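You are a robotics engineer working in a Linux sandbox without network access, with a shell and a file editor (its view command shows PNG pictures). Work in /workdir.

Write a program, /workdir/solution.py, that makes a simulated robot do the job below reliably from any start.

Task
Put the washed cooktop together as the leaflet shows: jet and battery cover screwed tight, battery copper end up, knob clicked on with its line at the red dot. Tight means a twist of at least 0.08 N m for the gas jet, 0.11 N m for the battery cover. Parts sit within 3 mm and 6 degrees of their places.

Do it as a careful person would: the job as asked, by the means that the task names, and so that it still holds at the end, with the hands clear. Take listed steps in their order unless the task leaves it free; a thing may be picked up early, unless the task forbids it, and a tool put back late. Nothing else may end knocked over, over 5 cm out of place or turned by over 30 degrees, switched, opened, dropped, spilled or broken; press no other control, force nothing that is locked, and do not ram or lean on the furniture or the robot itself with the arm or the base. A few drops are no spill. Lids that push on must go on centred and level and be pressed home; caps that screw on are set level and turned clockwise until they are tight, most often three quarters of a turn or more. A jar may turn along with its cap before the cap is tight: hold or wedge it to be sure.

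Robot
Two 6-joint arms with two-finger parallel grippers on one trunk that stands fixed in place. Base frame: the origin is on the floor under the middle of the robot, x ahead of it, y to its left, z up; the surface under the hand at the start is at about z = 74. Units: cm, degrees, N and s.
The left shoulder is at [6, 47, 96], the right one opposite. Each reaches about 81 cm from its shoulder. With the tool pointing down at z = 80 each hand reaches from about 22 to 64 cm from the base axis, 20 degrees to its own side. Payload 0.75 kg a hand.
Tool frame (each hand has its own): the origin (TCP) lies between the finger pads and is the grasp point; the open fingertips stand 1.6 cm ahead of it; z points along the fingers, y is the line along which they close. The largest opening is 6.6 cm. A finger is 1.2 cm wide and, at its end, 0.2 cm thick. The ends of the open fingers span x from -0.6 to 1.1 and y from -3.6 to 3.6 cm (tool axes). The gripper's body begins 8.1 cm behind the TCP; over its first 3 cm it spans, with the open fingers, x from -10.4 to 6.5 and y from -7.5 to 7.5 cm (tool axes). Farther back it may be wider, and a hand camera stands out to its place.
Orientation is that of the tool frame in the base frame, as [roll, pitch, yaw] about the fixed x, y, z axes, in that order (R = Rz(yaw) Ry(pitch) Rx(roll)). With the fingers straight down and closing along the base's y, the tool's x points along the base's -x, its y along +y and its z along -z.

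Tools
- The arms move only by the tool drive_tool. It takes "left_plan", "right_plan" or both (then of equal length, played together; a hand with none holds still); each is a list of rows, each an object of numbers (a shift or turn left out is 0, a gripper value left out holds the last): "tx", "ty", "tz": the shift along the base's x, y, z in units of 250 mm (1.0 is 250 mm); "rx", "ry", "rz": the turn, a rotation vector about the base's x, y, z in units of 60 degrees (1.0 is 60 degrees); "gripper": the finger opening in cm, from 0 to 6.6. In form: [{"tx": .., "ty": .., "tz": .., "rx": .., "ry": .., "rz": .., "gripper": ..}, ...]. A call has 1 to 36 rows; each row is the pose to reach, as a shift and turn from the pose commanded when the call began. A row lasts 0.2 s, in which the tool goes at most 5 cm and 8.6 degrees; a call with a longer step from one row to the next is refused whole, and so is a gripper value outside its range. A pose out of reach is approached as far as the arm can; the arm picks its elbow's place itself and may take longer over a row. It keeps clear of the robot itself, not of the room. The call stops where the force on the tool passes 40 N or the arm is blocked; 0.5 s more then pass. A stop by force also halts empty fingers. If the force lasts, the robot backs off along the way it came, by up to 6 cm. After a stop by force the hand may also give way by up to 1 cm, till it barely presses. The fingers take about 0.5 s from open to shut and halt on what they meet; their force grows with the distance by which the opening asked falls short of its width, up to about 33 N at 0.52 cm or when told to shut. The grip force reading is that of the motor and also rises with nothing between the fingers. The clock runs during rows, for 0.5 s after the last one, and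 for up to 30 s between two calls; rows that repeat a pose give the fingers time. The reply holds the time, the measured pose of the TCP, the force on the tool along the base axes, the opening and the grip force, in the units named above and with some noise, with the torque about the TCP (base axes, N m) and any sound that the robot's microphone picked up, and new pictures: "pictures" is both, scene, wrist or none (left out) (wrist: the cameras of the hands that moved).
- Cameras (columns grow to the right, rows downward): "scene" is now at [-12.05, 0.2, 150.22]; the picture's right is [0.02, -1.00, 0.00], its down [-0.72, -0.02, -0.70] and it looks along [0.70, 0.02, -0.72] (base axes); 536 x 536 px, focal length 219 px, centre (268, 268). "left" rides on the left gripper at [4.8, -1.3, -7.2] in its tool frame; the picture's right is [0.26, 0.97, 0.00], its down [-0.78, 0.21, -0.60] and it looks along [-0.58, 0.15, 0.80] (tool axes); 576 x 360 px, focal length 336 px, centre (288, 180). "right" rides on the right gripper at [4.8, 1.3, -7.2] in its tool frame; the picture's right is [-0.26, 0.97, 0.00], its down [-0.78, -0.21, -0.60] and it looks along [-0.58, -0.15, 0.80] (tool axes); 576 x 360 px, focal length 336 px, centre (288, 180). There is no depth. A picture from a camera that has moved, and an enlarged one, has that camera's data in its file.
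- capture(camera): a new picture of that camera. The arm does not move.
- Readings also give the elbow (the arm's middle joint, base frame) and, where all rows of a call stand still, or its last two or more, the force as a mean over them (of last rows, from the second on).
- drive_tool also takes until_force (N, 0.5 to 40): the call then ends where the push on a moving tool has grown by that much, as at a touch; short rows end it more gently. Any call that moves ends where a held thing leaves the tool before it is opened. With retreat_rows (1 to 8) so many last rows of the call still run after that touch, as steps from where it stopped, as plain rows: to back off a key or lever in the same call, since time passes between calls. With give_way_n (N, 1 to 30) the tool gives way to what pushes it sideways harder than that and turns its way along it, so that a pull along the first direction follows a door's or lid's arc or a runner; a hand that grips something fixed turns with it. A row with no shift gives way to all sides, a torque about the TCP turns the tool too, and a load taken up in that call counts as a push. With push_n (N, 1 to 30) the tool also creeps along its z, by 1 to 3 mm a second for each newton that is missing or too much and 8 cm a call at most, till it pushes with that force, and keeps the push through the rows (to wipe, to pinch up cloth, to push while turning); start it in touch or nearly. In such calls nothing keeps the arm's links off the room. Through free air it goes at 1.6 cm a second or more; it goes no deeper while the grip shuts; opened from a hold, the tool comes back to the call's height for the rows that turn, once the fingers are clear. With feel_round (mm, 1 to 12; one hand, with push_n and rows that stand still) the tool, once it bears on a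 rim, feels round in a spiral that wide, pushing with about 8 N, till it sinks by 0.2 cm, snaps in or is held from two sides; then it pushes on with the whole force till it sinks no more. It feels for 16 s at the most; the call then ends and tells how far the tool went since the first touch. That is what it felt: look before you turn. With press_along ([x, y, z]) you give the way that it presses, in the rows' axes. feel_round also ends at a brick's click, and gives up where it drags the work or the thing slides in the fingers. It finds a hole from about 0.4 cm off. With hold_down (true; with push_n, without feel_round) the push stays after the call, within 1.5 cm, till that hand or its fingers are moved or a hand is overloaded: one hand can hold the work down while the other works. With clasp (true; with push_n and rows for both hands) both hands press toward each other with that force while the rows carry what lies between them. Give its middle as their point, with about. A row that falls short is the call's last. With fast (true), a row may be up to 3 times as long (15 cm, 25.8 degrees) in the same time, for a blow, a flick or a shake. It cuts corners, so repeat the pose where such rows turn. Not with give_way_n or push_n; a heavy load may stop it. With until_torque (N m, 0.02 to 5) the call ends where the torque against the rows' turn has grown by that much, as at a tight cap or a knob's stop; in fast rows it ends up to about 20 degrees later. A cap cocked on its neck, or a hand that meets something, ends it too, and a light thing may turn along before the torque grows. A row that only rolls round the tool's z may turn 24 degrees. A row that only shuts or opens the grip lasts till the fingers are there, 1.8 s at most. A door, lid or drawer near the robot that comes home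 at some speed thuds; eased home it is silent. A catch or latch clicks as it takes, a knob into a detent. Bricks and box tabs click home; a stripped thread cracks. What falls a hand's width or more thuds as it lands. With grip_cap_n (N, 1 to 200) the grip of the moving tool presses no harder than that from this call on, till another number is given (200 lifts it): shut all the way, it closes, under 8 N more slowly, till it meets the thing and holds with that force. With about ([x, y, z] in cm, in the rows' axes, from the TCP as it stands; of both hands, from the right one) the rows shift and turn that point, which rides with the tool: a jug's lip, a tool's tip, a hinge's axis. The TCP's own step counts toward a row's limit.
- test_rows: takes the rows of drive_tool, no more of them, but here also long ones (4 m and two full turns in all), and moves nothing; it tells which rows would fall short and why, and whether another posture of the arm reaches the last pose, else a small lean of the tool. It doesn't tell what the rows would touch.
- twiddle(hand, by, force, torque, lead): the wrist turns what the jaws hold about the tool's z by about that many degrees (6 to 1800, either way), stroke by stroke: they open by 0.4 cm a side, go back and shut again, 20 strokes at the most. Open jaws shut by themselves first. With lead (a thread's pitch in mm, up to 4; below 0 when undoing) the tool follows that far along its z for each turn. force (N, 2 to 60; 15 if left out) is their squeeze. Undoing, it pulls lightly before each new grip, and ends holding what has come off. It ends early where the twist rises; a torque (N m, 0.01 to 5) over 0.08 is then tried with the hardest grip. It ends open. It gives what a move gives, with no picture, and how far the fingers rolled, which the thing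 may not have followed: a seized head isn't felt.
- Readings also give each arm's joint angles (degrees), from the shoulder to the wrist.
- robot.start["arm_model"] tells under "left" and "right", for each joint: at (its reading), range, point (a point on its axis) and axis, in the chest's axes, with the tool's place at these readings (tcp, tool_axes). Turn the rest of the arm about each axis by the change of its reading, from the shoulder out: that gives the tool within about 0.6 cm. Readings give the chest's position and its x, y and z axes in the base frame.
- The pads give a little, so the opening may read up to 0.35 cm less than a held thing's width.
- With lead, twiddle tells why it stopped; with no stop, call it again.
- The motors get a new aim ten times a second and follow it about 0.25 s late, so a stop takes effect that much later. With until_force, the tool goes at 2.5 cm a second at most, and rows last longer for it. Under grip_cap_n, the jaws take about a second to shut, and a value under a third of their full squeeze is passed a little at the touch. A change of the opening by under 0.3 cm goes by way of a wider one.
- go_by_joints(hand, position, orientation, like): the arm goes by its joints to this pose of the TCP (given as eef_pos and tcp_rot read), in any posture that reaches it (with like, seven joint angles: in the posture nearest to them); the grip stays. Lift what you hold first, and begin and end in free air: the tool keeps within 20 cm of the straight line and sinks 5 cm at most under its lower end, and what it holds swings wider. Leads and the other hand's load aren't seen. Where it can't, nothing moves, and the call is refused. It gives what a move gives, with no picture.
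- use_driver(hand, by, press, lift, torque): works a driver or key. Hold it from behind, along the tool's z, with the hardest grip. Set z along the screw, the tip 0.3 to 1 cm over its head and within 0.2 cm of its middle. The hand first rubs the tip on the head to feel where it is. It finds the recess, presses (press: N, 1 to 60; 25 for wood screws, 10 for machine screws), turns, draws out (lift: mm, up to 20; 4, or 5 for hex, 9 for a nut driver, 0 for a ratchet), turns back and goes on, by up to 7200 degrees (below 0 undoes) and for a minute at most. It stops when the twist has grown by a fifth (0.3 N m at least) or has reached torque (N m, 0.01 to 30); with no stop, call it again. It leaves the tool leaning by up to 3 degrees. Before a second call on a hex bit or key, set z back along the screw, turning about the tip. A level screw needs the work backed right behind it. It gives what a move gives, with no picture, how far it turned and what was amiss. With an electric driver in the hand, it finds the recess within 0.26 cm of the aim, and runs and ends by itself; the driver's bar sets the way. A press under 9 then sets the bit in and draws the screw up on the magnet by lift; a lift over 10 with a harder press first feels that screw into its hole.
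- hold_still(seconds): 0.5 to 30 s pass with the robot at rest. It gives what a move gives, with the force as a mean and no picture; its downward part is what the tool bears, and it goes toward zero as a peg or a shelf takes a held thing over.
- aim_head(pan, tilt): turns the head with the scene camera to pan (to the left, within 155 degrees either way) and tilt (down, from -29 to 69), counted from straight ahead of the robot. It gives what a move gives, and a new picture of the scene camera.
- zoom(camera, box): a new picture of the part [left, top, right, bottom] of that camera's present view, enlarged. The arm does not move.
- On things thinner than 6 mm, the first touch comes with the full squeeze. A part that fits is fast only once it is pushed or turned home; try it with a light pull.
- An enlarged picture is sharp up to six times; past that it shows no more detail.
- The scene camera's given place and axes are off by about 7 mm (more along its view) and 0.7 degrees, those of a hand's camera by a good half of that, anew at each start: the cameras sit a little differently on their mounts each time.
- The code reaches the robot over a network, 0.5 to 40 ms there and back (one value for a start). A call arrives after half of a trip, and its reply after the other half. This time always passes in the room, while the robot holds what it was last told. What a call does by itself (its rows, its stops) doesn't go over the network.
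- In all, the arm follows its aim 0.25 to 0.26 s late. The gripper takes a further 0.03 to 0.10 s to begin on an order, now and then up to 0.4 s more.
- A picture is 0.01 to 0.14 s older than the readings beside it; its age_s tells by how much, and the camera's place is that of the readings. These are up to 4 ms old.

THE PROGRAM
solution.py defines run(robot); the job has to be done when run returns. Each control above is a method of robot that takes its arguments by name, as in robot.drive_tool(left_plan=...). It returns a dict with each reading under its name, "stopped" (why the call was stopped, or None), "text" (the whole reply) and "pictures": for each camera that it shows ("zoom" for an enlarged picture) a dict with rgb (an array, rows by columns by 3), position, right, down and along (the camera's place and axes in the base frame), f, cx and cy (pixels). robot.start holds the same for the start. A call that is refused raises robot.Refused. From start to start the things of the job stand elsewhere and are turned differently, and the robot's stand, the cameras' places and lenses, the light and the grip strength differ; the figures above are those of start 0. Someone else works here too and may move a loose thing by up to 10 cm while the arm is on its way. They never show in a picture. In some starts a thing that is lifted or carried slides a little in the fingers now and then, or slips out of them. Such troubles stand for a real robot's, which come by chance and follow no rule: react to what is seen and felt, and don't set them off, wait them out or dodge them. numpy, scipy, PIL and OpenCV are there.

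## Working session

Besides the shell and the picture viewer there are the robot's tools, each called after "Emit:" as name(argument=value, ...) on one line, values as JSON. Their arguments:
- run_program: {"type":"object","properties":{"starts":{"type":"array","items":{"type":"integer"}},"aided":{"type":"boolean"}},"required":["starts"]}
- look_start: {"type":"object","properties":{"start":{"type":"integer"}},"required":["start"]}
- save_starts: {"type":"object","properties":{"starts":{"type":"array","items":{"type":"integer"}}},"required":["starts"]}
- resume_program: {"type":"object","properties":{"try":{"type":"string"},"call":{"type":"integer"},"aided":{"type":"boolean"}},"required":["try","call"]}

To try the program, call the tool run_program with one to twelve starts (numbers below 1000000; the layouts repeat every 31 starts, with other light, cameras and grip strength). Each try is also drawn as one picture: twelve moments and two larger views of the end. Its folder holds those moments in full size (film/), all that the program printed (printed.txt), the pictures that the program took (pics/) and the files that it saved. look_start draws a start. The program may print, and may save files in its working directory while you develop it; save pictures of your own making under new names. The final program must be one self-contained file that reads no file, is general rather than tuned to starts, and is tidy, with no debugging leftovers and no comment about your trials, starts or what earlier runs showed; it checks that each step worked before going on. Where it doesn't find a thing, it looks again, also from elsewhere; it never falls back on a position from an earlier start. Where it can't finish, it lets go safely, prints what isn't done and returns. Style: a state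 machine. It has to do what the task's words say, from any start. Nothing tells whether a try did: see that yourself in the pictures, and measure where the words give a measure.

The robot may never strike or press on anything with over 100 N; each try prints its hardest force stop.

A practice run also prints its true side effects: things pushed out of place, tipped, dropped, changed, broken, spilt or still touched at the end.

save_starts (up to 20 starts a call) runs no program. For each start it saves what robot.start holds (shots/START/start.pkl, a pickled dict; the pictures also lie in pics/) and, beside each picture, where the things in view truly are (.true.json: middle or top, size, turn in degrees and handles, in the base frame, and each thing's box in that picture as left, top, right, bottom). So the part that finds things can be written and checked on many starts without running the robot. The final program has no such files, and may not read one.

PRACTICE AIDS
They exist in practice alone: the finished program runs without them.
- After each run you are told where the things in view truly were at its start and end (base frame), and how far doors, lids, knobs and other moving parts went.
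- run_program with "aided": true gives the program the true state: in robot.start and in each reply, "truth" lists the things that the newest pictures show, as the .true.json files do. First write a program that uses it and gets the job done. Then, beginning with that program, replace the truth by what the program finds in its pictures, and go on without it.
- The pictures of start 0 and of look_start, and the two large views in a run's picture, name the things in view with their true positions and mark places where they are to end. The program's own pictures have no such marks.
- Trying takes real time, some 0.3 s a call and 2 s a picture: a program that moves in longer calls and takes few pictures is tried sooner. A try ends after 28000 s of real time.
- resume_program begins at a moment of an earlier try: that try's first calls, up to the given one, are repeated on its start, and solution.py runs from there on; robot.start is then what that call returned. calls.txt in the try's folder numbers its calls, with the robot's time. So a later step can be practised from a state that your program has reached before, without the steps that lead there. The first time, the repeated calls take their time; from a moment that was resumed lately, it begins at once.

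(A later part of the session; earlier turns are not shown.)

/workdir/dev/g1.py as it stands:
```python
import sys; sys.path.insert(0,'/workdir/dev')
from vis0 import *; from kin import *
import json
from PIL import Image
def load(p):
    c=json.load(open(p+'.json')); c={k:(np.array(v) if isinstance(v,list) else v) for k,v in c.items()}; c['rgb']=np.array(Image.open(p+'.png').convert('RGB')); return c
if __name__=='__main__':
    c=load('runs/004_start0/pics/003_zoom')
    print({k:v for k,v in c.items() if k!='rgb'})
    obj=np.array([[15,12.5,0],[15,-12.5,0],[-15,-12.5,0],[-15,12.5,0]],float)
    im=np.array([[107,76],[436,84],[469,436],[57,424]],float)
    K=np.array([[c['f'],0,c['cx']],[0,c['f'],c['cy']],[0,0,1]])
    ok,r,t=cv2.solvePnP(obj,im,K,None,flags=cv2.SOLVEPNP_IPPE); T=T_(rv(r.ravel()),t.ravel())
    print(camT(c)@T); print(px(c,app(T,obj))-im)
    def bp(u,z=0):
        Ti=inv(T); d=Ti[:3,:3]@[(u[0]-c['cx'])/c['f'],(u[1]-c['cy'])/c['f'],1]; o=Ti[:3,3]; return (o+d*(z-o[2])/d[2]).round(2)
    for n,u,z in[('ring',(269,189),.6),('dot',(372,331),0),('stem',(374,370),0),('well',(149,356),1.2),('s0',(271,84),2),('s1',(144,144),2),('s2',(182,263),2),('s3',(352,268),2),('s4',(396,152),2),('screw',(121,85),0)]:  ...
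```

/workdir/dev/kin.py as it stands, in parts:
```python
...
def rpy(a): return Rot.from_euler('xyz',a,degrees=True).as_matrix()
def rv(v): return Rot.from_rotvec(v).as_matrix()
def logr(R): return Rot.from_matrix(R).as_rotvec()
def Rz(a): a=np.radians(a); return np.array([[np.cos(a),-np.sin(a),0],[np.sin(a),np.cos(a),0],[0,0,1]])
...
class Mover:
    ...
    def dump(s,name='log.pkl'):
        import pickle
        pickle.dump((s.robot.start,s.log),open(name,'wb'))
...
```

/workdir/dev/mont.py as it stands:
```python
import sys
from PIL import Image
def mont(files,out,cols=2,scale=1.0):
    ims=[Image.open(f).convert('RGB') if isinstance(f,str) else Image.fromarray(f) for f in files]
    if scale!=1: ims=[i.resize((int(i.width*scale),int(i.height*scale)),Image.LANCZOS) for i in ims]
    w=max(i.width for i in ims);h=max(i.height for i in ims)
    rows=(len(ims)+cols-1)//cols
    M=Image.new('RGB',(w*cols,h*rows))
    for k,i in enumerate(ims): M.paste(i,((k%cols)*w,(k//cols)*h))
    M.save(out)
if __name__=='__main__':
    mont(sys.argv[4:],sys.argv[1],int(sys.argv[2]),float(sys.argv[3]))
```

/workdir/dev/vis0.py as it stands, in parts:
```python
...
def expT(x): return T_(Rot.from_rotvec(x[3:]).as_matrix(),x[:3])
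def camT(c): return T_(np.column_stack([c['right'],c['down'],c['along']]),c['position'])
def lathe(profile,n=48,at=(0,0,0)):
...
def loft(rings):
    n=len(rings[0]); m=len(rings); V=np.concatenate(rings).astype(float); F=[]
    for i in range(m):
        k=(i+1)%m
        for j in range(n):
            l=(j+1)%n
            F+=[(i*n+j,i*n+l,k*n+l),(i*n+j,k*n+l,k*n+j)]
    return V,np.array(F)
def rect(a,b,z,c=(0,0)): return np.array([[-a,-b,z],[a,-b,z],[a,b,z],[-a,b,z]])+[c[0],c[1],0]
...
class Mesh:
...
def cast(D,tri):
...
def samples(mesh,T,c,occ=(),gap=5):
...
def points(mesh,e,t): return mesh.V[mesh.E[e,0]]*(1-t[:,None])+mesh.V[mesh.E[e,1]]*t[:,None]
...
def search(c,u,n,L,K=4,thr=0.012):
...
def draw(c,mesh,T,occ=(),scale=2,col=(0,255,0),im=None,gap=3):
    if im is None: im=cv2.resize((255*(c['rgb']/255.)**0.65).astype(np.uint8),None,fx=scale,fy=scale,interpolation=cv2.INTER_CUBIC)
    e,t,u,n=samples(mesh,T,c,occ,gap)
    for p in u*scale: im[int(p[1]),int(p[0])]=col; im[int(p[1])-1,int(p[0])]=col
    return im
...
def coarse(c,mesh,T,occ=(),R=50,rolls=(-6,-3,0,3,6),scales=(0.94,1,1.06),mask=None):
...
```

```bash
cd /workdir; cat > dev/g4.py <<'E'
from g2 import *
from scipy.optimize import least_squares
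np.set_printoptions(precision=2,suppress=True,linewidth=180)
par,out=pickle.load(open('dev/cookviews.pkl','rb'))
IDX=[0,1,3,4,5,6]
def fk(am,q,full=False):
    T=np.eye(4); ax=[];pt=[]
    for i,j in enumerate(IDX):
        a=np.array(am['axis'][j]);a/=np.linalg.norm(a);p=np.array(am['point'][j])+[0,0,96]
        ax.append(T[:3,:3]@a);pt.append(app(T,p))
        R=rv(a*np.radians(q[i]-am['at'][j])); T=T@T_(R,p-R@p)
    U,_,Vt=np.linalg.svd(np.array(am['tool_axes']).T)
    T=T@T_(U@Vt,np.array(am['tcp'])+[0,0,96])
    return (T,np.array(ax),np.array(pt)) if full else T
def torques(T,ax,pt):
    # gravity moments about each joint from three lumped masses
    coms=[((pt[1]+pt[2])/2,0.8,2),((pt[2]+pt[4])/2,0.7,3),(app(T,[-1.5,0,-11]),0.9,6)]
    tau=np.zeros(6)
    for c,mm,n in coms:
        for j in range(n): tau[j]+=np.cross((c-pt[j])/100,[0,0,-9.81*mm])@ax[j]
    return tau
if __name__=='__main__':
  for run,(st,W,views) in out.items():
    for h in('right','left'):
        am=st['arm_model'][h]; rows=[]
        for v in views:
            if v['h']!=h or v['inl']<.55: continue
            r=v['r']; q=np.array(r[h+'_joint angles'])[IDX]; Tr=T_(rpy(r[h+'_tcp_rot']),r[h+'_eef_pos'])
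            Tf,ax,pt=fk(am,q,True); Cr=camT(v['c']); Ct=W@inv(v['T'])
            rows.append((q,Tr,Tf,ax,pt,Cr,Ct,torques(Tf,ax,pt),np.array(r[h+'_force'])))
        print(run,h,'fk vs read',np.abs([r[2][:3,3]-r[1][:3,3] for r in rows]).max(0), 'mount sd',np.std([(inv(r[1])@r[5])[:3,3] for r in rows],0))
        E=np.array([np.r_[r[6][:3,3]-r[5][:3,3],np.degrees(logr(r[6][:3,:3]@r[5][:3,:3].T))] for r in rows]); print(' raw mean',E.mean(0),'sd',E.std(0))
        def res(x,mode):
            o=[]
            for q,Tr,Tf,ax,pt,Cr,Ct,tau,F in rows:
                dq=x[:6].copy()
                if mode>=1: dq=dq+x[12:18]*tau
                if mode>=2: dq=dq+x[18:24]*np.tanh(tau/0.05)
                P=T_(Rz(x[26]),[x[24],x[25],0])@fk(am,q+dq)@inv(Tf)@Cr@expT(np.r_[x[6:9],np.radians(x[9:12])])
                o.append(np.r_[P[:3,3]-Ct[:3,3],np.degrees(logr(P[:3,:3]@Ct[:3,:3].T))])
            return np.array(o)
        for mode in(0,1,2):
            s=least_squares(lambda x:np.r_[(res(x,mode)*[10,10,10,3,3,3]).ravel(),x[:24]*.1,x[24:]*5],np.zeros(27))
            print(' mode',mode,'rms',res(s.x,mode).std(0),'off',s.x[:6],'he',s.x[6:12],'k',s.x[12:18],'b',s.x[18:24])
        if run.endswith('t0') and h=='right':
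            for r,e in zip(rows,res(s.x,2)): print(r[0],r[7],e)
E
python3 dev/g4.py
```

```text
runs/007_start0 right fk vs read [0.06 0.07 0.06] mount sd [0.03 0.06 0.02]
 raw mean [-1.29  0.28 -0.46  0.28 -3.1   2.68] sd [0.64 0.48 0.22 0.72 0.63 0.74]
 mode 0 rms [0.03 0.03 0.08 0.07 0.11 0.04] off [ 1.26  0.48 -0.31 -2.36 -2.47 -5.69] he [ 0.3  -0.63 -0.57 -0.13 -2.74  3.55] k [ 0.  0. -0. -0.  0. -0.] b [ 0.  0. -0. -0. -0. -0.]
 mode 1 rms [0.03 0.04 0.08 0.07 0.1  0.04] off [ 1.26  0.02  0.17 -2.39 -2.45 -4.87] he [ 0.22 -0.67 -0.56 -0.14 -2.26  2.93] k [-0.    0.04 -0.1   0.12 -0.15 -1.46] b [ 0. -0.  0. -0. -0.  0.]
 mode 2 rms [0.03 0.04 0.08 0.08 0.1  0.04] off [ 1.26  0.01  0.08 -2.39 -2.45 -4.95] he [ 0.23 -0.67 -0.56 -0.14 -2.31  3.  ] k [-0.    0.04 -0.1   0.25 -0.17  0.09] b [ 0.    0.01  0.08 -0.05  0.   -0.09]
[ 71.8  25.1  84.7 -17.2  65.   53.9] [ 0.    7.19  3.63  0.29  0.13 -0.01] [ 0.01 -0.03  0.08  0.02 -0.1   0.02]
[ 65.9  34.3  71.9 -11.3  73.1  61.3] [ 0.    7.9   3.62  0.25  0.07 -0.01] [-0.03  0.01  0.03 -0.12 -0.06  0.04]
[60.4 46.3 41.2 -7.  82.4 55.4] [0.   8.95 3.89 0.2  0.21 0.01] [ 0.    0.06  0.05 -0.08  0.08 -0.02]
[ 77.7  42.2  68.3 -39.5  78.1 104.1] [ 0.    8.21  3.39  0.56 -0.18 -0.01] [-0.02  0.01  0.09  0.05  0.05 -0.01]
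[ 54.   52.6  38.3 -14.2  92.6 -54. ] [ 0.    9.09  3.71  0.09  0.03 -0.01] [-0.02 -0.01 -0.04  0.02 -0.08  0.03]
[46.3 45.9 39.9  6.8 95.8 -7.8] [ 0.    8.82  3.78 -0.11  0.11  0.02] [ 0.04  0.05 -0.06 -0.1   0.01 -0.06]
[ 25.4  25.   87.9  26.2  67.9 -78. ] [ 0.    7.    3.46 -0.4  -0.01  0.02] [ 0.06 -0.02 -0.16  0.    0.14  0.11]
[ 42.1   3.  123.5  20.5  23.3 -47.6] [ 0.    4.94  3.46 -0.14  0.44 -0.02] [ 0.04 -0.06 -0.05  0.21  0.06  0.03]
[ 29.3  48.6  53.2  31.8  79.6 -85.8] [ 0.    8.82  3.63 -0.51 -0.03  0.01] [ 0.03  0.05 -0.14 -0.1   0.27 -0.02]
[ 47.8  49.3  36.5 -11.2 100.1 -46.9] [ 0.    8.9   3.68  0.06  0.01 -0.01] [ 0.02 -0.   -0.05 -0.04 -0.11 -0.  ]
[68.  38.3 61.  -7.3 82.3 80.6] [ 0.    8.2   3.63  0.23 -0.   -0.01] [ 0.02 -0.02  0.04 -0.1   0.07  0.04]
[ 69.2  19.1  93.6 -27.   57.7  61.8] [ 0.    6.66  3.63  0.36  0.15 -0.01] [ 0.04  0.    0.08  0.1  -0.    0.02]
[66.  31.2 79.5 -7.3 53.3 53.4] [0.   7.79 3.74 0.17 0.29 0.02] [-0.03  0.    0.08 -0.1  -0.02  0.05]
[ 67.5  32.3  81.6 -30.   61.4  80.6] [ 0.    7.65  3.51  0.42  0.04 -0.01] [-0.01  0.03  0.07  0.01  0.04  0.04]
[55.2 28.7 81.7 -4.8 53.2 24.3] [0.   7.64 3.79 0.09 0.34 0.01] [-0.02  0.05  0.01 -0.04  0.01  0.06]
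[ 30.   16.1  99.8  30.5  50.2 -70.8] [ 0.    6.36  3.6  -0.36  0.17 -0.  ] [ 0.01 -0.04 -0.13  0.02  0.11  0.01]
[ 65.9  40.9  55.  -12.4  82.2  94.2] [0.   8.42 3.68 0.3  0.01 0.01] [ 0.04  0.02  0.04 -0.07  0.14  0.  ]
[ 52.   21.1  92.6   1.7  51.1 -31.3] [ 0.    6.89  3.69 -0.08  0.32 -0.01] [ 0.01 -0.06 -0.04  0.14 -0.05  0.02]
[ 72.1  43.3  60.9 -26.1  76.9  97.9] [ 0.    8.45  3.57  0.44 -0.05  0.  ] [-0.02  0.04  0.09  0.01  0.14  0.03]
[ 33.7  37.7  70.5  19.9  62.8 -88.7] [ 0.    8.17  3.65 -0.35  0.11 -0.02] [ 0.01  0.   -0.15  0.02  0.2   0.  ]
[ 88.4  42.8  67.3 -33.4  84.1 105.2] [ 0.    8.15  3.3   0.51 -0.24 -0.02] [ 0.02 -0.07  0.05  0.05 -0.07  0.01]
[ 67.3  22.9  85.  -12.6  70.   52.4] [ 0.    6.99  3.62  0.25  0.1  -0.01] [ 0.01 -0.02  0.06 -0.04 -0.04  0.03]
[ 44.   19.2 106.5  27.4  26.4 -36.1] [ 0.    6.53  3.49 -0.15  0.4   0.01] [-0.05  0.01  0.01 -0.01  0.1   0.07]
[ 74.2  37.1  65.  -22.6  77.2  89.4] [ 0.    8.11  3.63  0.41 -0.   -0.  ] [-0.01 -0.03  0.12  0.04  0.05  0.04]
[54.7 34.  61.2 -8.2 77.  10.5] [ 0.    8.16  3.9   0.13  0.23 -0.02] [ 0.    0.02 -0.06 -0.02 -0.13 -0.04]
[ 55.4  50.2  39.4  -8.4 102.1 -55.3] [ 0.    8.86  3.59  0.01 -0.09  0.01] [-0.01 -0.06 -0.01  0.05 -0.13  0.06]
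runs/007_start0 left fk vs read [0.06 0.05 0.07] mount sd [0.02 0.03 0.02]
 raw mean [0.88 1.35 0.38 0.45 2.78 1.32] sd [0.15 0.25 0.16 0.74 0.46 0.73]
 mode 0 rms [0.03 0.04 0.05 0.11 0.09 0.05] off [-1.12 -0.55  0.42  2.22  2.29  1.04] he [ 0.69  0.02 -0.17 -0.   -0.71  0.87] k [ 0. -0.  0.  0.  0. -0.] b [ 0. -0.  0.  0. -0.  0.]
 mode 1 rms [0.03 0.04 0.05 0.1  0.1  0.04] off [-1.13 -0.67  0.33  2.22  2.32  1.08] he [ 0.69  0.02 -0.16 -0.04 -0.74  0.9 ] k [-0.    0.01  0.04  0.22 -0.08  0.31] b [ 0.  0. -0.  0. -0.  0.]
 mode 2 rms [0.03 0.04 0.05 0.11 0.1  0.04] off [-1.13 -0.33  0.15  2.22  2.32  1.06] he [ 0.69  0.02 -0.16 -0.04 -0.73  0.88] k [ 0.    0.01  0.05  0.15 -0.03 -0.07] b [ 0.   -0.33  0.15  0.02 -0.02  0.03]
runs/007_start16 right fk vs read [0.05 0.05 0.06] mount sd [0.03 0.08 0.03]
 raw mean [-0.62  0.56 -0.05 -1.35 -1.97  0.07] sd [0.15 0.3  0.12 0.59 0.74 0.39]
 mode 0 rms [0.02 0.03 0.08 0.11 0.07 0.04] off [ 0.98  0.49 -0.28 -2.69 -0.09 -3.66] he [ 0.9   0.09 -0.33 -0.26 -3.1   4.06] k [-0.  0. -0.  0.  0.  0.] b [ 0.  0.  0.  0.  0. -0.]
 mode 1 rms [0.02 0.03 0.08 0.11 0.08 0.04] off [ 0.97  0.01  0.02 -2.7  -0.08 -3.13] he [ 0.85  0.05 -0.33 -0.26 -2.78  3.66] k [-0.    0.04 -0.04  0.07 -0.18 -0.57] b [-0.  0. -0.  0.  0. -0.]
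 mode 2 rms [0.02 0.03 0.08 0.11 0.08 0.04] off [ 0.97  0.01 -0.01 -2.7  -0.06 -3.14] he [ 0.85  0.04 -0.33 -0.25 -2.79  3.67] k [-0.    0.04 -0.03  0.05 -0.03  0.02] b [-0.    0.01 -0.01 -0.   -0.05 -0.04]
runs/007_start16 left fk vs read [0.07 0.06 0.07] mount sd [0.03 0.03 0.02]
 raw mean [ 0.54  0.62  0.37 -1.36  0.51 -1.99] sd [0.22 0.24 0.07 0.92 0.92 0.52]
 mode 0 rms [0.02 0.02 0.02 0.04 0.03 0.03] off [-0.76 -0.11  0.11  2.31 -0.4  -1.59] he [ 0.48  0.37 -0.12  0.01 -1.44  1.43] k [-0. -0. -0. -0.  0. -0.] b [ 0.  0. -0. -0.  0.  0.]
 mode 1 rms [0.02 0.02 0.02 0.05 0.04 0.03] off [-0.77 -0.15 -0.07  2.32 -0.39 -1.6 ] he [ 0.48  0.37 -0.11 -0.03 -1.44  1.41] k [-0.    0.    0.07  0.14 -0.05 -0.41] b [ 0.  0.  0. -0.  0.  0.]
 mode 2 rms [0.02 0.02 0.02 0.05 0.04 0.03] off [-0.77 -0.08 -0.04  2.32 -0.4  -1.6 ] he [ 0.48  0.37 -0.11 -0.03 -1.44  1.41] k [ 0.    0.    0.07  0.17 -0.09 -0.03] b [ 0.   -0.08 -0.04 -0.01  0.03 -0.03]
```

```bash
cd /workdir; cat > dev/g5.py <<'E'
from g2 import *
ims=[]
for run in('runs/007_start0','runs/007_start16'):
    st,log=pickle.load(open(run+'/log.pkl','rb'))
    for nm,k,r in log:
        if r.get('pictures') and k.get('pictures') and 'gripper' in list(k.values())[0][0]:
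            h=list(r['pictures'])[0]; c=r['pictures'][h]; print(h,list(k.values())[0][0]['gripper'],r[h+'_grip_width'],r[h+'_finger_force'],end='; ')
            ims.append((255*(c['rgb']/255.)**0.55).astype(np.uint8))
mont([ims[i] for i in(0,2,3,5,6,9)],'/tmp/a.png',2,1.3)
E
python3 dev/g5.py
```

```text
right 6.6 6.59 0.0; right 5 5.0 0.1; right 3.5 3.49 0.0; right 2 2.02 0.1; right 1 1.01 0.0; right 0 0.0 25.5; left 6.6 6.59 0.0; left 5 5.0 0.1; left 3.5 3.49 0.0; left 2 2.02 0.1; left 1 1.01 0.1; left 0 0.0 25.7; right 6.6 6.6 0.1; right 5 5.0 0.1; right 3.5 3.5 0.0; right 2 2.0 0.0; right 1 1.0 0.0; right 0 0.0 23.5; left 6.6 6.6 0.0; left 5 5.0 0.1; left 3.5 3.5 0.0; left 2 2.0 0.0; left 1 1.0 0.0; left 0 0.0 23.6; 
```

View /tmp/a.png

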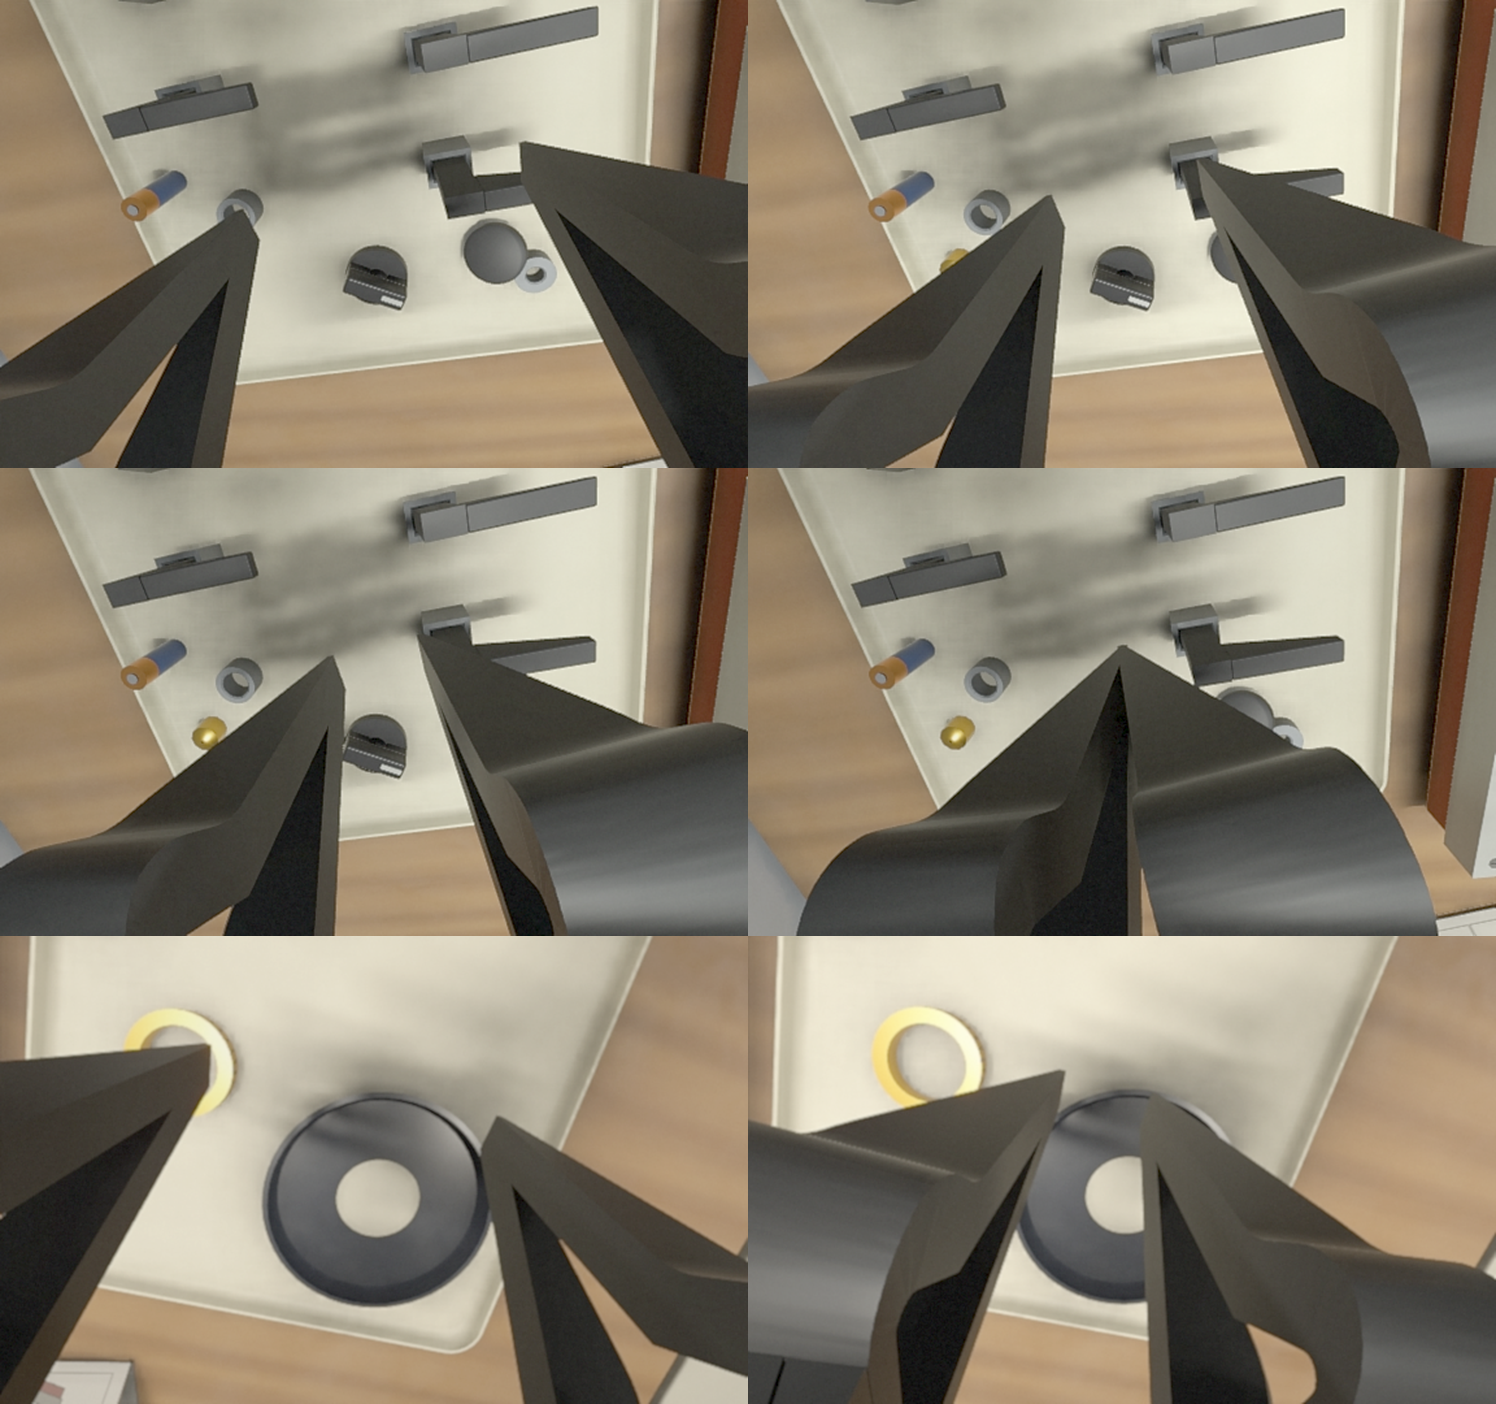

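```bash
cd /workdir; cat > dev/g6.py <<'E'
from g4 import *
def nominal(h):
    s=-1 if h=='left' else 1
    M=np.array([[-0.26*s,0.97,0],[-0.78,-0.21*s,-0.6],[-0.577,-0.153*s,0.802]]).T; U,_,V=np.linalg.svd(M)
    return T_(U@V,[4.8,1.3*s,-7.25])
def calib(st,W,views,h):
    am=st['arm_model'][h]; rows=[]
    for v in views:
        if v['h']!=h or v['inl']<.55: continue
        r=v['r']; q=np.array(r[h+'_joint angles'])[IDX]; Tr=T_(rpy(r[h+'_tcp_rot']),r[h+'_eef_pos'])
        Tf,ax,pt=fk(am,q,True); rows.append((q,inv(Tf)@Tr,W@inv(v['T']),torques(Tf,ax,pt)))
    S=T_(p=am['point'][1])@T_(p=(0,0,96))
    def mk(x): return expT(np.r_[x[:3],np.radians(x[3:])])
    def res(x):
        o=[]
        for q,D,Ct,tau in rows:
            P=S@mk(x[12:18])@inv(S)@fk(am,q+x[:6]+x[18:24]*tau)@D@nominal(h)@mk(x[6:12])
            o.append(np.r_[P[:3,3]-Ct[:3,3],np.degrees(logr(P[:3,:3]@Ct[:3,:3].T))])
        return np.array(o)
    s=least_squares(lambda x:np.r_[(res(x)*[30,30,30,15,15,15]).ravel(),x[:6]/2,x[6:9]/.4,x[9:12]/.4,x[12:15]/.3,x[15:]/.2],np.zeros(24))
    x=s.x; print(h,'rms',res(x).std(0),'dq',x[:6],'mount',x[6:12],'base',x[12:18],'k',x[18:])
    return nominal(h)@mk(x[6:12])
def finger(p,g,topo=None):
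    parts=[]
    for s in(1,-1):
        def sec(z,a,b,i,o):
            r=np.array([[a,i,z],[b,i,z],[b,o,z],[a,o,z]])+[0,g/2,0]
            return r if s>0 else (r*[1,-1,1])[::-1]
        A=sec(p['z1'],p['a1'],p['b1'],p['i1'],p['o1']);B=sec(p['z0'],p['a0'],p['b0'],p['i0'],p['o0'])
        parts.append(loft([A*1e-4+A.mean(0)*(1-1e-4),A,B,B*1e-4+B.mean(0)*(1-1e-4)]))
    return Mesh(parts,topo)
if __name__=='__main__':
    sets=[]
    for run,(st,W,views) in out.items():
        _,log=pickle.load(open(run+'/log.pkl','rb'))
        for h in('right','left'):
            X=calib(st,W,views,h); print('   cam in tool',X[:3,3])
            pics=[(r[h+'_grip_width'],r['pictures'][h]) for nm,k,r in log if k.get('pictures') and h+'_plan' in k and 'gripper' in k[h+'_plan'][0]]
            sets.append([h,X,pics])
    pickle.dump(sets,open('dev/fsets.pkl','wb'))
    h,X,pics=sets[0]
    def ray(u,y):
        c=pics[0][1]; d=X[:3,:3]@[(u[0]/1.3-288)/336.2,(u[1]/1.3-180)/336.2,1]; o=X[:3,3]; return o+d*(y-o[1])/d[1]
    for u,y in[((243,209),-3.3),((259,239),-3.3),((521,143),3.3),((521,176),3.3),((224,468),-3.3),((683,468),3.3),((80,372),-3.3),((930-748,353),-1.75),((1310-748,292),1.75),((245,822-468),-1)]: print(u,ray(u,y))
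E
python3 dev/g6.py
```

```text
right rms [0.01 0.02 0.02 0.05 0.04 0.03] dq [ 0.43  0.09 -0.11 -2.12 -2.42 -1.6 ] mount [-0.23 -0.67 -0.54 -0.07  0.09 -0.01] base [-1.23  0.33  0.04 -0.37 -0.14  0.  ] k [-0.    0.02 -0.06  0.02  0.06  0.03]
   cam in tool [ 5.69  1.3  -7.28]
left rms [0.02 0.03 0.02 0.06 0.05 0.04] dq [-0.23 -0.93  0.41  2.07  2.37  0.12] mount [ 0.5  -0.04 -0.23 -0.19  0.16  0.06] base [1.33 0.47 0.04 0.02 0.38 0.  ] k [-0.    0.01  0.02  0.02 -0.07 -0.01]
   cam in tool [ 5.09 -0.86 -7.41]
right rms [0.02 0.02 0.05 0.09 0.07 0.04] dq [ 0.76  0.02 -0.28 -2.48 -0.09  1.1 ] mount [ 0.39 -0.06 -0.33 -0.29  0.05  0.07] base [-0.09  0.21  0.06 -0.41 -0.05  0.01] k [-0.    0.01  0.03  0.06 -0.   -0.02]
   cam in tool [ 4.93  1.74 -7.48]
left rms [0.02 0.02 0.02 0.06 0.03 0.03] dq [-0.75 -0.07  0.02  2.25 -0.35 -3.56] mount [ 0.33  0.36 -0.13  0.   -0.22  0.  ] base [-0.08  0.15  0.08 -0.06  0.03  0.01] k [-0.   -0.    0.01  0.04 -0.02 -0.  ]
   cam in tool [ 4.68 -0.93 -7.57]
(243, 209) [ 0.82 -3.3   1.64]
(259, 239) [-0.13 -3.3   1.64]
(521, 143) [1.   3.3  1.34]
(521, 176) [0.04 3.3  1.57]
(224, 468) [-1.28 -3.3  -3.56]
(683, 468) [ 0.07  3.3  -4.98]
(80, 372) [ 2.26 -3.3  -4.03]
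(182, 353) [ 2.44 -1.75 -4.21]
(562, 292) [ 4.16  1.75 -5.89]
(245, 354) [ 2.38 -1.   -4.32]
```

```bash
cd /workdir; cat > dev/g7.py <<'E'
from g6 import *
sets=pickle.load(open('dev/fsets.pkl','rb'))
fp=dict(z0=1.6,a0=-.2,b0=.8,i0=0,o0=.12,z1=-4.2,a1=-1.6,b1=2.3,i1=0,o1=1.9)
free=['a0','b0','i0','o0','a1','b1','i1','o1']
Ts=[inv(s[1]) for s in sets]
# pre-align on silhouettes
for L in(30,20,14,10,6,4,3,2,2,2):
    rows=[];offs=[]
    fr=free if L<=10 else []
    for si,(h,X,pics) in enumerate(sets):
        for g,c in pics[:5]:
            m=finger(fp,g); e,t,u,n=samples(m,Ts[si],c,(),4)
            P=points(m,e,t); Q=app(Ts[si],P)
            # silhouette samples only
            tri=app(Ts[si],m.V)[m.F]; hit=[np.isfinite(cast(np.c_[(u+s*1.5*n-[c['cx'],c['cy']])/c['f'],np.ones(len(u))],tri)[0]) for s in(1,-1)]
            ok=(hit[0]!=hit[1])&(P[:,2]>-3.3); e,t,u,n,P,Q=e[ok],t[ok],u[ok],n[ok],P[ok],Q[ok]
            off,st=search(c,u,n,L,K=2)
            G=np.stack([n[:,0]/Q[:,2],n[:,1]/Q[:,2],-(n*Q[:,:2]).sum(1)/Q[:,2]**2],1)*c['f']@Ts[si][:3,:3]
            J=np.zeros((len(e),8+24))
            for i,k in enumerate(fr):
                q=dict(fp);q[k]+=1e-3; J[:,i]=((points(finger(q,g,m),e,t)-P)*G).sum(1)/1e-3
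            J[:,8+6*si:14+6*si]=np.hstack([G,np.cross(P,G)]); rows.append(J); offs.append(off[:,0])
    J=np.concatenate(rows); off=np.nan_to_num(np.concatenate(offs),nan=1e3); x=np.zeros(32)
    x0=np.concatenate([np.zeros(8)]+[np.r_[(s[1]@T)[:3,3],logr((s[1]@T)[:3,:3])] for s,T in zip(sets,Ts)])
    lam=np.r_[[10]*8,([100]*3+[3e4]*3)*4]
    for sg in np.geomspace(L,max(L/4,.6),8):
        r=off-J@x; w=1/(1+(r/sg)**2)**2
        x+=np.linalg.solve(J.T@(J*w[:,None])+np.diag(lam),J.T@(w*r)-lam*(x+x0))
    for k,d in zip(fr,x): fp[k]+=d
    Ts=[T@expT(x[8+6*i:14+6*i]) for i,T in enumerate(Ts)]
print(np.median(abs(r)),{k:round(float(v),3) for k,v in fp.items()})
for s,T in zip(sets,Ts):
    D=s[1]@T; print(s[0],D[:3,3],np.degrees(logr(D[:3,:3])))
mont([draw(sets[a][2][b][1],finger(fp,sets[a][2][b][0]),Ts[a],scale=1) for a,b in[(0,0),(0,3),(1,1),(2,2),(2,5),(3,0)]],'/tmp/a.png',3)
E
python3 dev/g7.py
```

```text
0.13507192403963414 {'z0': 1.6, 'a0': -0.133, 'b0': 0.856, 'i0': -0.006, 'o0': 0.165, 'z1': -4.2, 'a1': -2.203, 'b1': 2.016, 'i1': 0.573, 'o1': 2.735}
right [-0.    0.03 -0.01] [ 0.07 -0.04 -0.19]
left [ 0.02  0.01 -0.01] [ 0.18 -0.03  0.09]
right [-0.01  0.    0.01] [-0.03 -0.01 -0.08]
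left [-0.    0.02  0.04] [0.06 0.   0.15]
```

View /tmp/a.png

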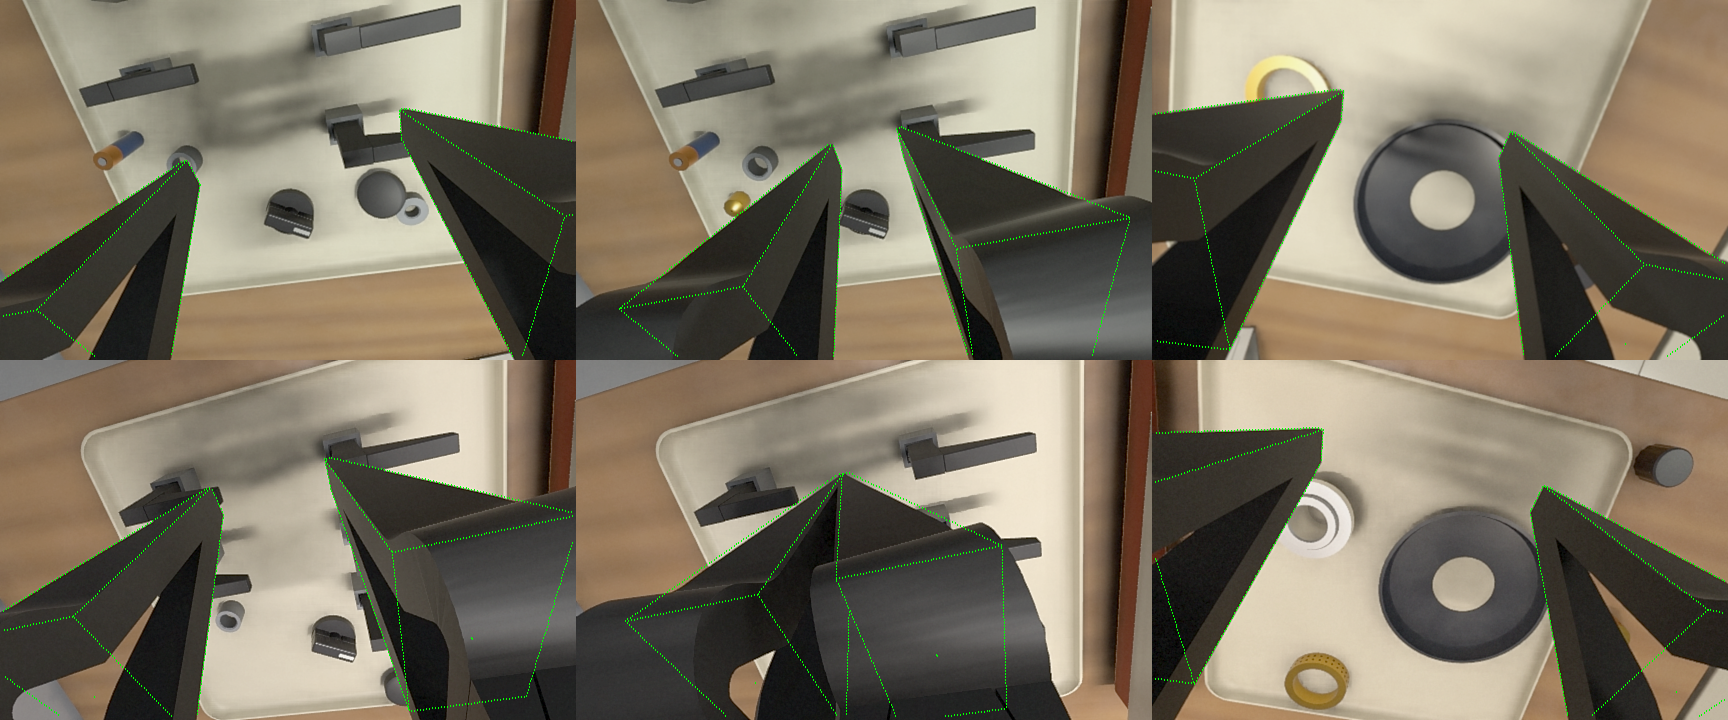

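```bash
cd /workdir; python3 - <<'E'
s=open('dev/g6.py').read()
s=s.replace("    return nominal(h)@mk(x[6:12])\n","""    def cam(r):
        q=np.array(r[h+'_joint angles'])[IDX]; Tr=T_(rpy(r[h+'_tcp_rot']),r[h+'_eef_pos']); Tf,ax,pt=fk(am,q,True)
        return S@mk(x[12:18])@inv(S)@fk(am,q+x[:6]+x[18:24]*torques(Tf,ax,pt))@inv(Tf)@Tr@nominal(h)@mk(x[6:12])
    CAM[h]=cam
    return nominal(h)@mk(x[6:12])
""").replace("def calib","CAM={}\ndef calib")
open('dev/g6.py','w').write(s)
E
cat > dev/g8.py <<'E'
from g6 import *
st,W,views=out['runs/007_start0']
dW=T_(Rz(.6),(45.65,-1.57,80.8))
for h in('left','right'): calib(st,dW,views,h)
_,log=pickle.load(open('runs/006_start0/log.pkl','rb'))
names='knob knob2 cap jet bat sup sup2 stem stem2 stud sock l l l l l l well well2 cup cup2 crown crown2 ring ring2 guard guard2 cover'.split()
V={};last=None;i=0
for nm,k,r in log:
    if nm=='drive_tool': last=r
    if nm=='capture': cp=r['pictures'][k['camera']]
    if nm=='zoom':
        C=CAM[k['camera']](last); V[names[i]]=(r['pictures']['zoom'],C); V[names[i]+'_w']=(cp,C); i+=1
pickle.dump(V,open('dev/closeups.pkl','wb'))
E
python3 dev/g8.py; cat > dev/g9.py <<'E'
from g2 import *
np.set_printoptions(precision=2,suppress=True,linewidth=180)
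V=pickle.load(open('dev/closeups.pkl','rb'))
def L(f,n=48): return lambda p,topo=None: Mesh([lathe(f(p),n)],topo)
def knob(p,topo=None): return Mesh([lathe([(0,0),(2.1,0),(2.1,p['h']),(0,p['h'])]),box(p['a'],p['b'],p['h']+.01,2.8),box(p['ll'],p['lw'],2.801,2.815,(p['lc'],0))],topo)
def sup(p,topo=None):
    def yz(x,w,z0,z1): return np.array([[x,-w,z0],[x,w,z0],[x,w,z1],[x,-w,z1]])
    A=yz(p['a'],.5,p['z0'],8.4);B=yz(p['len'],p['w'],p['z1'],p['z2'])
    return Mesh([box(p['a'],.5,0,8.4),loft([A*1e-4+A.mean(0)*.9999,A,B,B*1e-4+B.mean(0)*.9999]),
       loft([rect(p['ia'],p['ib'],0),rect(p['oa'],p['ob'],0),rect(p['oa'],p['ob'],p['oh']),rect(p['ia'],p['ib'],p['oh'])])],topo)
P={
'cup':(L(lambda p:[(p['ri'],0),(p['rb'],0),(p['rb'],p['z1']),(2.9,p['z1']),(2.9,p['z2']),(p['rs'],p['z2']),(p['rs'],3.8-p['c']),(p['rs']-p['c'],3.8),(p['ri']+p['c2'],3.8),(p['ri'],3.8-p['c2'])]),dict(ri=1.3,rb=2,z1=2.2,z2=3.2,rs=2,c=.15,c2=.12),(30,16.5,74.4),0,['cup','cup2','crown2','cup_w','cup2_w','crown2_w']),
'crown':(L(lambda p:[(p['ri'],0),(p['rb'],0),(p['rb'],p['z1']),(1.7,p['z1']),(1.7,3),(p['ri']+p['c'],3),(p['ri'],3-p['c'])]),dict(ri=.55,rb=1.2,z1=.8,c=.12),(27.9,26.6,74.4),0,['crown','crown2','crown_w','crown2_w']),
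'ring':(L(lambda p:[(p['ri'],0),(2.9,0),(2.9,p['h']),(p['ri'],p['h'])]),dict(ri=2.1,h=1.4),(40.2,21.4,74.4),0,['ring','ring2']),
'guard':(L(lambda p:[(p['ri'],0),(p['rb'],0),(p['ro'],p['h']),(p['rt'],p['h']),(p['rf'],p['t']),(p['ri'],p['t'])],96),dict(ri=2.75,rb=6.9,ro=7.2,rt=6.9,rf=6.6,t=.2,h=1.7),(45.6,34.5,74.4),0,['guard','guard2']),
'cover':(L(lambda p:[(0,0),(p['r'],0),(p['r'],p['z']),(p['r2'],2.6),(0,2.6)]),dict(r=1.45,z=2.4,r2=1.3),(48.9,48.2,74),0,['cover']),
'jet':(L(lambda p:[(0,0),(p['r'],0),(p['r'],p['z']),(0,2.0)]),dict(r=.88,z=1.8),(45.4,-43.9,74.4),0,['jet','bat']),
'bat':(L(lambda p:[(0,0),(p['r'],0),(p['r'],p['z']),(p['r2'],p['z']),(p['r2'],5),(0,5)]),dict(r=.7,z=4.9,r2=.27),(39.6,-44.3,74.4),0,['bat','jet_w']),
'holder':(L(lambda p:[(p['ri'],0),(p['r'],0),(p['r'],p['z']),(p['ri'],p['z'])]),dict(r=1.2,z=2,ri=.85),(41.1,-40,74.4),0,['bat','jet_w','bat_w']),
'knob':(knob,dict(h=.6,a=2.0,b=.6,ll=.7,lw=.15,lc=1.2),(48.3,-33.1,74.4),59,['knob','knob2']),
'sup':(sup,dict(a=.8,z0=6.4,len=5.4,w=.5,z1=7.4,z2=8.3,ia=.95,ib=.62,oa=1.25,ob=.92,oh=2.2),(29.1,-27.4,74.4),90,['sup','sup_w']),
'sup2':(sup,dict(a=.8,z0=6.4,len=5.4,w=.5,z1=7.4,z2=8.3,ia=.95,ib=.62,oa=1.25,ob=.92,oh=2.2),(41.1,-27.4,74.4),90,['sup2','sup2_w','cap_w','knob_w']),
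}
ims=[]
for n,(b,p,pos,yaw,vs) in P.items():
    views=[]
    for v in vs:
        c,C=V[v]; T=inv(C)@T_(Rz(yaw),pos)
        T2,sc=coarse(c,b(p),T,R=36,rolls=(0,),scales=(1,))
        T=T_(p=T2[:3,3]-T[:3,3])@T
        views.append(dict(c=c,T=T,dof=np.eye(6)[:,[0,1,5] if n in('knob','sup','sup2') else [0,1]]))
    print('==',n)
    fit(b,p,[],views,(10,6),verbose=False); fit(b,p,list(p),views,(10,8,6,4,3,3,2))
    print([(V[k][1]@v['T'])[:3,3] for k,v in zip(vs,views)])
    for v in views[:2 if n in('cup','crown','guard','knob') else 1]: ims.append(draw(v['c'],b(p),v['T'],scale=1,gap=5))
mont(ims,'/tmp/a.png',3)
E
python3 dev/g9.py
```

```text
left rms [0.02 0.03 0.02 0.06 0.04 0.04] dq [-1.78 -0.95  0.42  2.08  2.37  0.16] mount [ 0.49 -0.04 -0.24 -0.2   0.16  0.06] base [ 0.01 -0.53  0.04  0.02  0.39  0.02] k [-0.    0.01  0.02  0.02 -0.07 -0.01]
right rms [0.01 0.02 0.02 0.05 0.05 0.03] dq [ 1.99  0.11 -0.11 -2.12 -2.42 -1.63] mount [-0.24 -0.67 -0.53 -0.07  0.1  -0.  ] base [ 0.02 -0.72  0.05 -0.36 -0.15  0.02] k [ 0.    0.02 -0.06  0.03  0.07  0.03]
== cup
{'ri': (1.289, 0.002), 'rb': (2.055, 0.004), 'z1': (2.312, 0.004), 'z2': (3.211, 0.003), 'rs': (2.044, 0.002), 'c': (0.114, 0.003), 'c2': (0.122, 0.003)}
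[(849, 0.86, 0.36), (635, 0.75, 0.36), (232, 0.81, 0.32), (320, 0.82, 0.32), (247, 0.7, 0.41), (157, 0.69, 0.37)]
[array([29.63, 16.25, 74.39]), array([29.66, 16.34, 74.52]), array([29.66, 16.5 , 74.47]), array([29.62, 16.25, 74.38]), array([29.63, 16.48, 74.6 ]), array([29.67, 16.44, 74.47])]
== crown
{'ri': (0.596, 0.002), 'rb': (1.103, 0.015), 'z1': (0.802, 0.005), 'c': (0.1, 0.003)}
[(369, 0.87, 0.49), (314, 0.62, 0.62), (116, 0.85, 0.23), (111, 0.7, 0.6)]
[array([27.38, 26.3 , 74.33]), array([27.36, 26.49, 74.51]), array([27.38, 26.31, 74.33]), array([27.37, 26.48, 74.51])]
== ring
{'ri': (2.13, 0.002), 'h': (1.474, 0.004)}
[(498, 0.64, 0.77), (434, 0.63, 0.65)]
[array([39.81, 21.37, 74.23]), array([39.98, 21.28, 74.42])]
== guard
{'ri': (2.78, 0.005), 'rb': (6.74, 0.012), 'ro': (7.031, 0.004), 'rt': (7.031, 0.004), 'rf': (6.605, 0.005), 't': (0.219, 0.012), 'h': (1.7, 0.011)}
[(858, 0.95, 0.12), (754, 0.46, 1.19)]
[array([45.02, 34.61, 74.19]), array([45.31, 34.58, 74.22])]
== cover
{'r': (1.515, 0.003), 'z': (2.465, 0.005), 'r2': (1.364, 0.003)}
[(298, 0.69, 0.37)]
[array([48.61, 48.59, 73.64])]
== jet
{'r': (0.869, 0.002), 'z': (1.588, 0.009)}
[(168, 0.64, 0.64), (77, 0.96, 0.28)]
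[array([ 46.19, -43.84,  74.69]), array([ 46.1 , -43.75,  74.8 ])]
== bat
{'r': (0.687, 0.003), 'z': (4.864, 0.013), 'r2': (0.269, 0.006)}
[(146, 0.82, 0.36), (73, 0.85, 0.35)]
[array([ 40.32, -44.21,  74.84]), array([ 40.37, -44.34,  74.79])]
== holder
{'r': (1.164, 0.006), 'z': (1.71, 0.022), 'ri': (0.808, 0.008)}
[(182, 0.22, 1000.0), (85, 0.87, 0.28), (68, 0.82, 0.3)]
[array([ 41.31, -40.45,  74.47]), array([ 42.66, -40.6 ,  74.99]), array([ 42.41, -40.38,  75.3 ])]
== knob
{'h': (0.704, 0.005), 'a': (1.935, 0.003), 'b': (0.564, 0.002), 'll': (0.723, 0.006), 'lw': (0.162, 0.003), 'lc': (1.205, 0.006)}
[(472, 0.67, 0.59), (487, 0.63, 0.53)]
[array([ 48.97, -33.  ,  74.68]), array([ 48.94, -33.13,  74.71])]
== sup
{'a': (0.778, 0.005), 'z0': (6.152, 0.016), 'len': (5.277, 0.01), 'w': (0.366, 0.013), 'z1': (7.65, 0.031), 'z2': (8.453, 0.029), 'ia': (0.932, 0.034), 'ib': (0.088, 0.034), 'oa': (1.087, 0.009), 'ob': (0.777, 0.015), 'oh': (2.54, 0.029)}
[(359, 0.74, 0.42), (185, 0.76, 0.34)]
[array([ 29.29, -27.52,  74.71]), array([ 29.3 , -27.54,  74.7 ])]
== sup2
{'a': (0.783, 0.004), 'z0': (6.142, 0.035), 'len': (5.388, 0.033), 'w': (0.439, 0.006), 'z1': (7.373, 0.057), 'z2': (8.208, 0.045), 'ia': (1.078, 0.007), 'ib': (0.932, 0.006), 'oa': (1.36, 0.006), 'ob': (0.934, 0.005), 'oh': (3.004, 0.019)}
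[(410, 0.8, 0.27), (212, 0.85, 0.27), (251, 0.67, 0.38), (238, 0.79, 0.39)]
[array([ 41.59, -27.44,  74.54]), array([ 41.59, -27.45,  74.54]), array([ 41.65, -27.43,  74.46]), array([ 41.66, -27.43,  74.48])]
```

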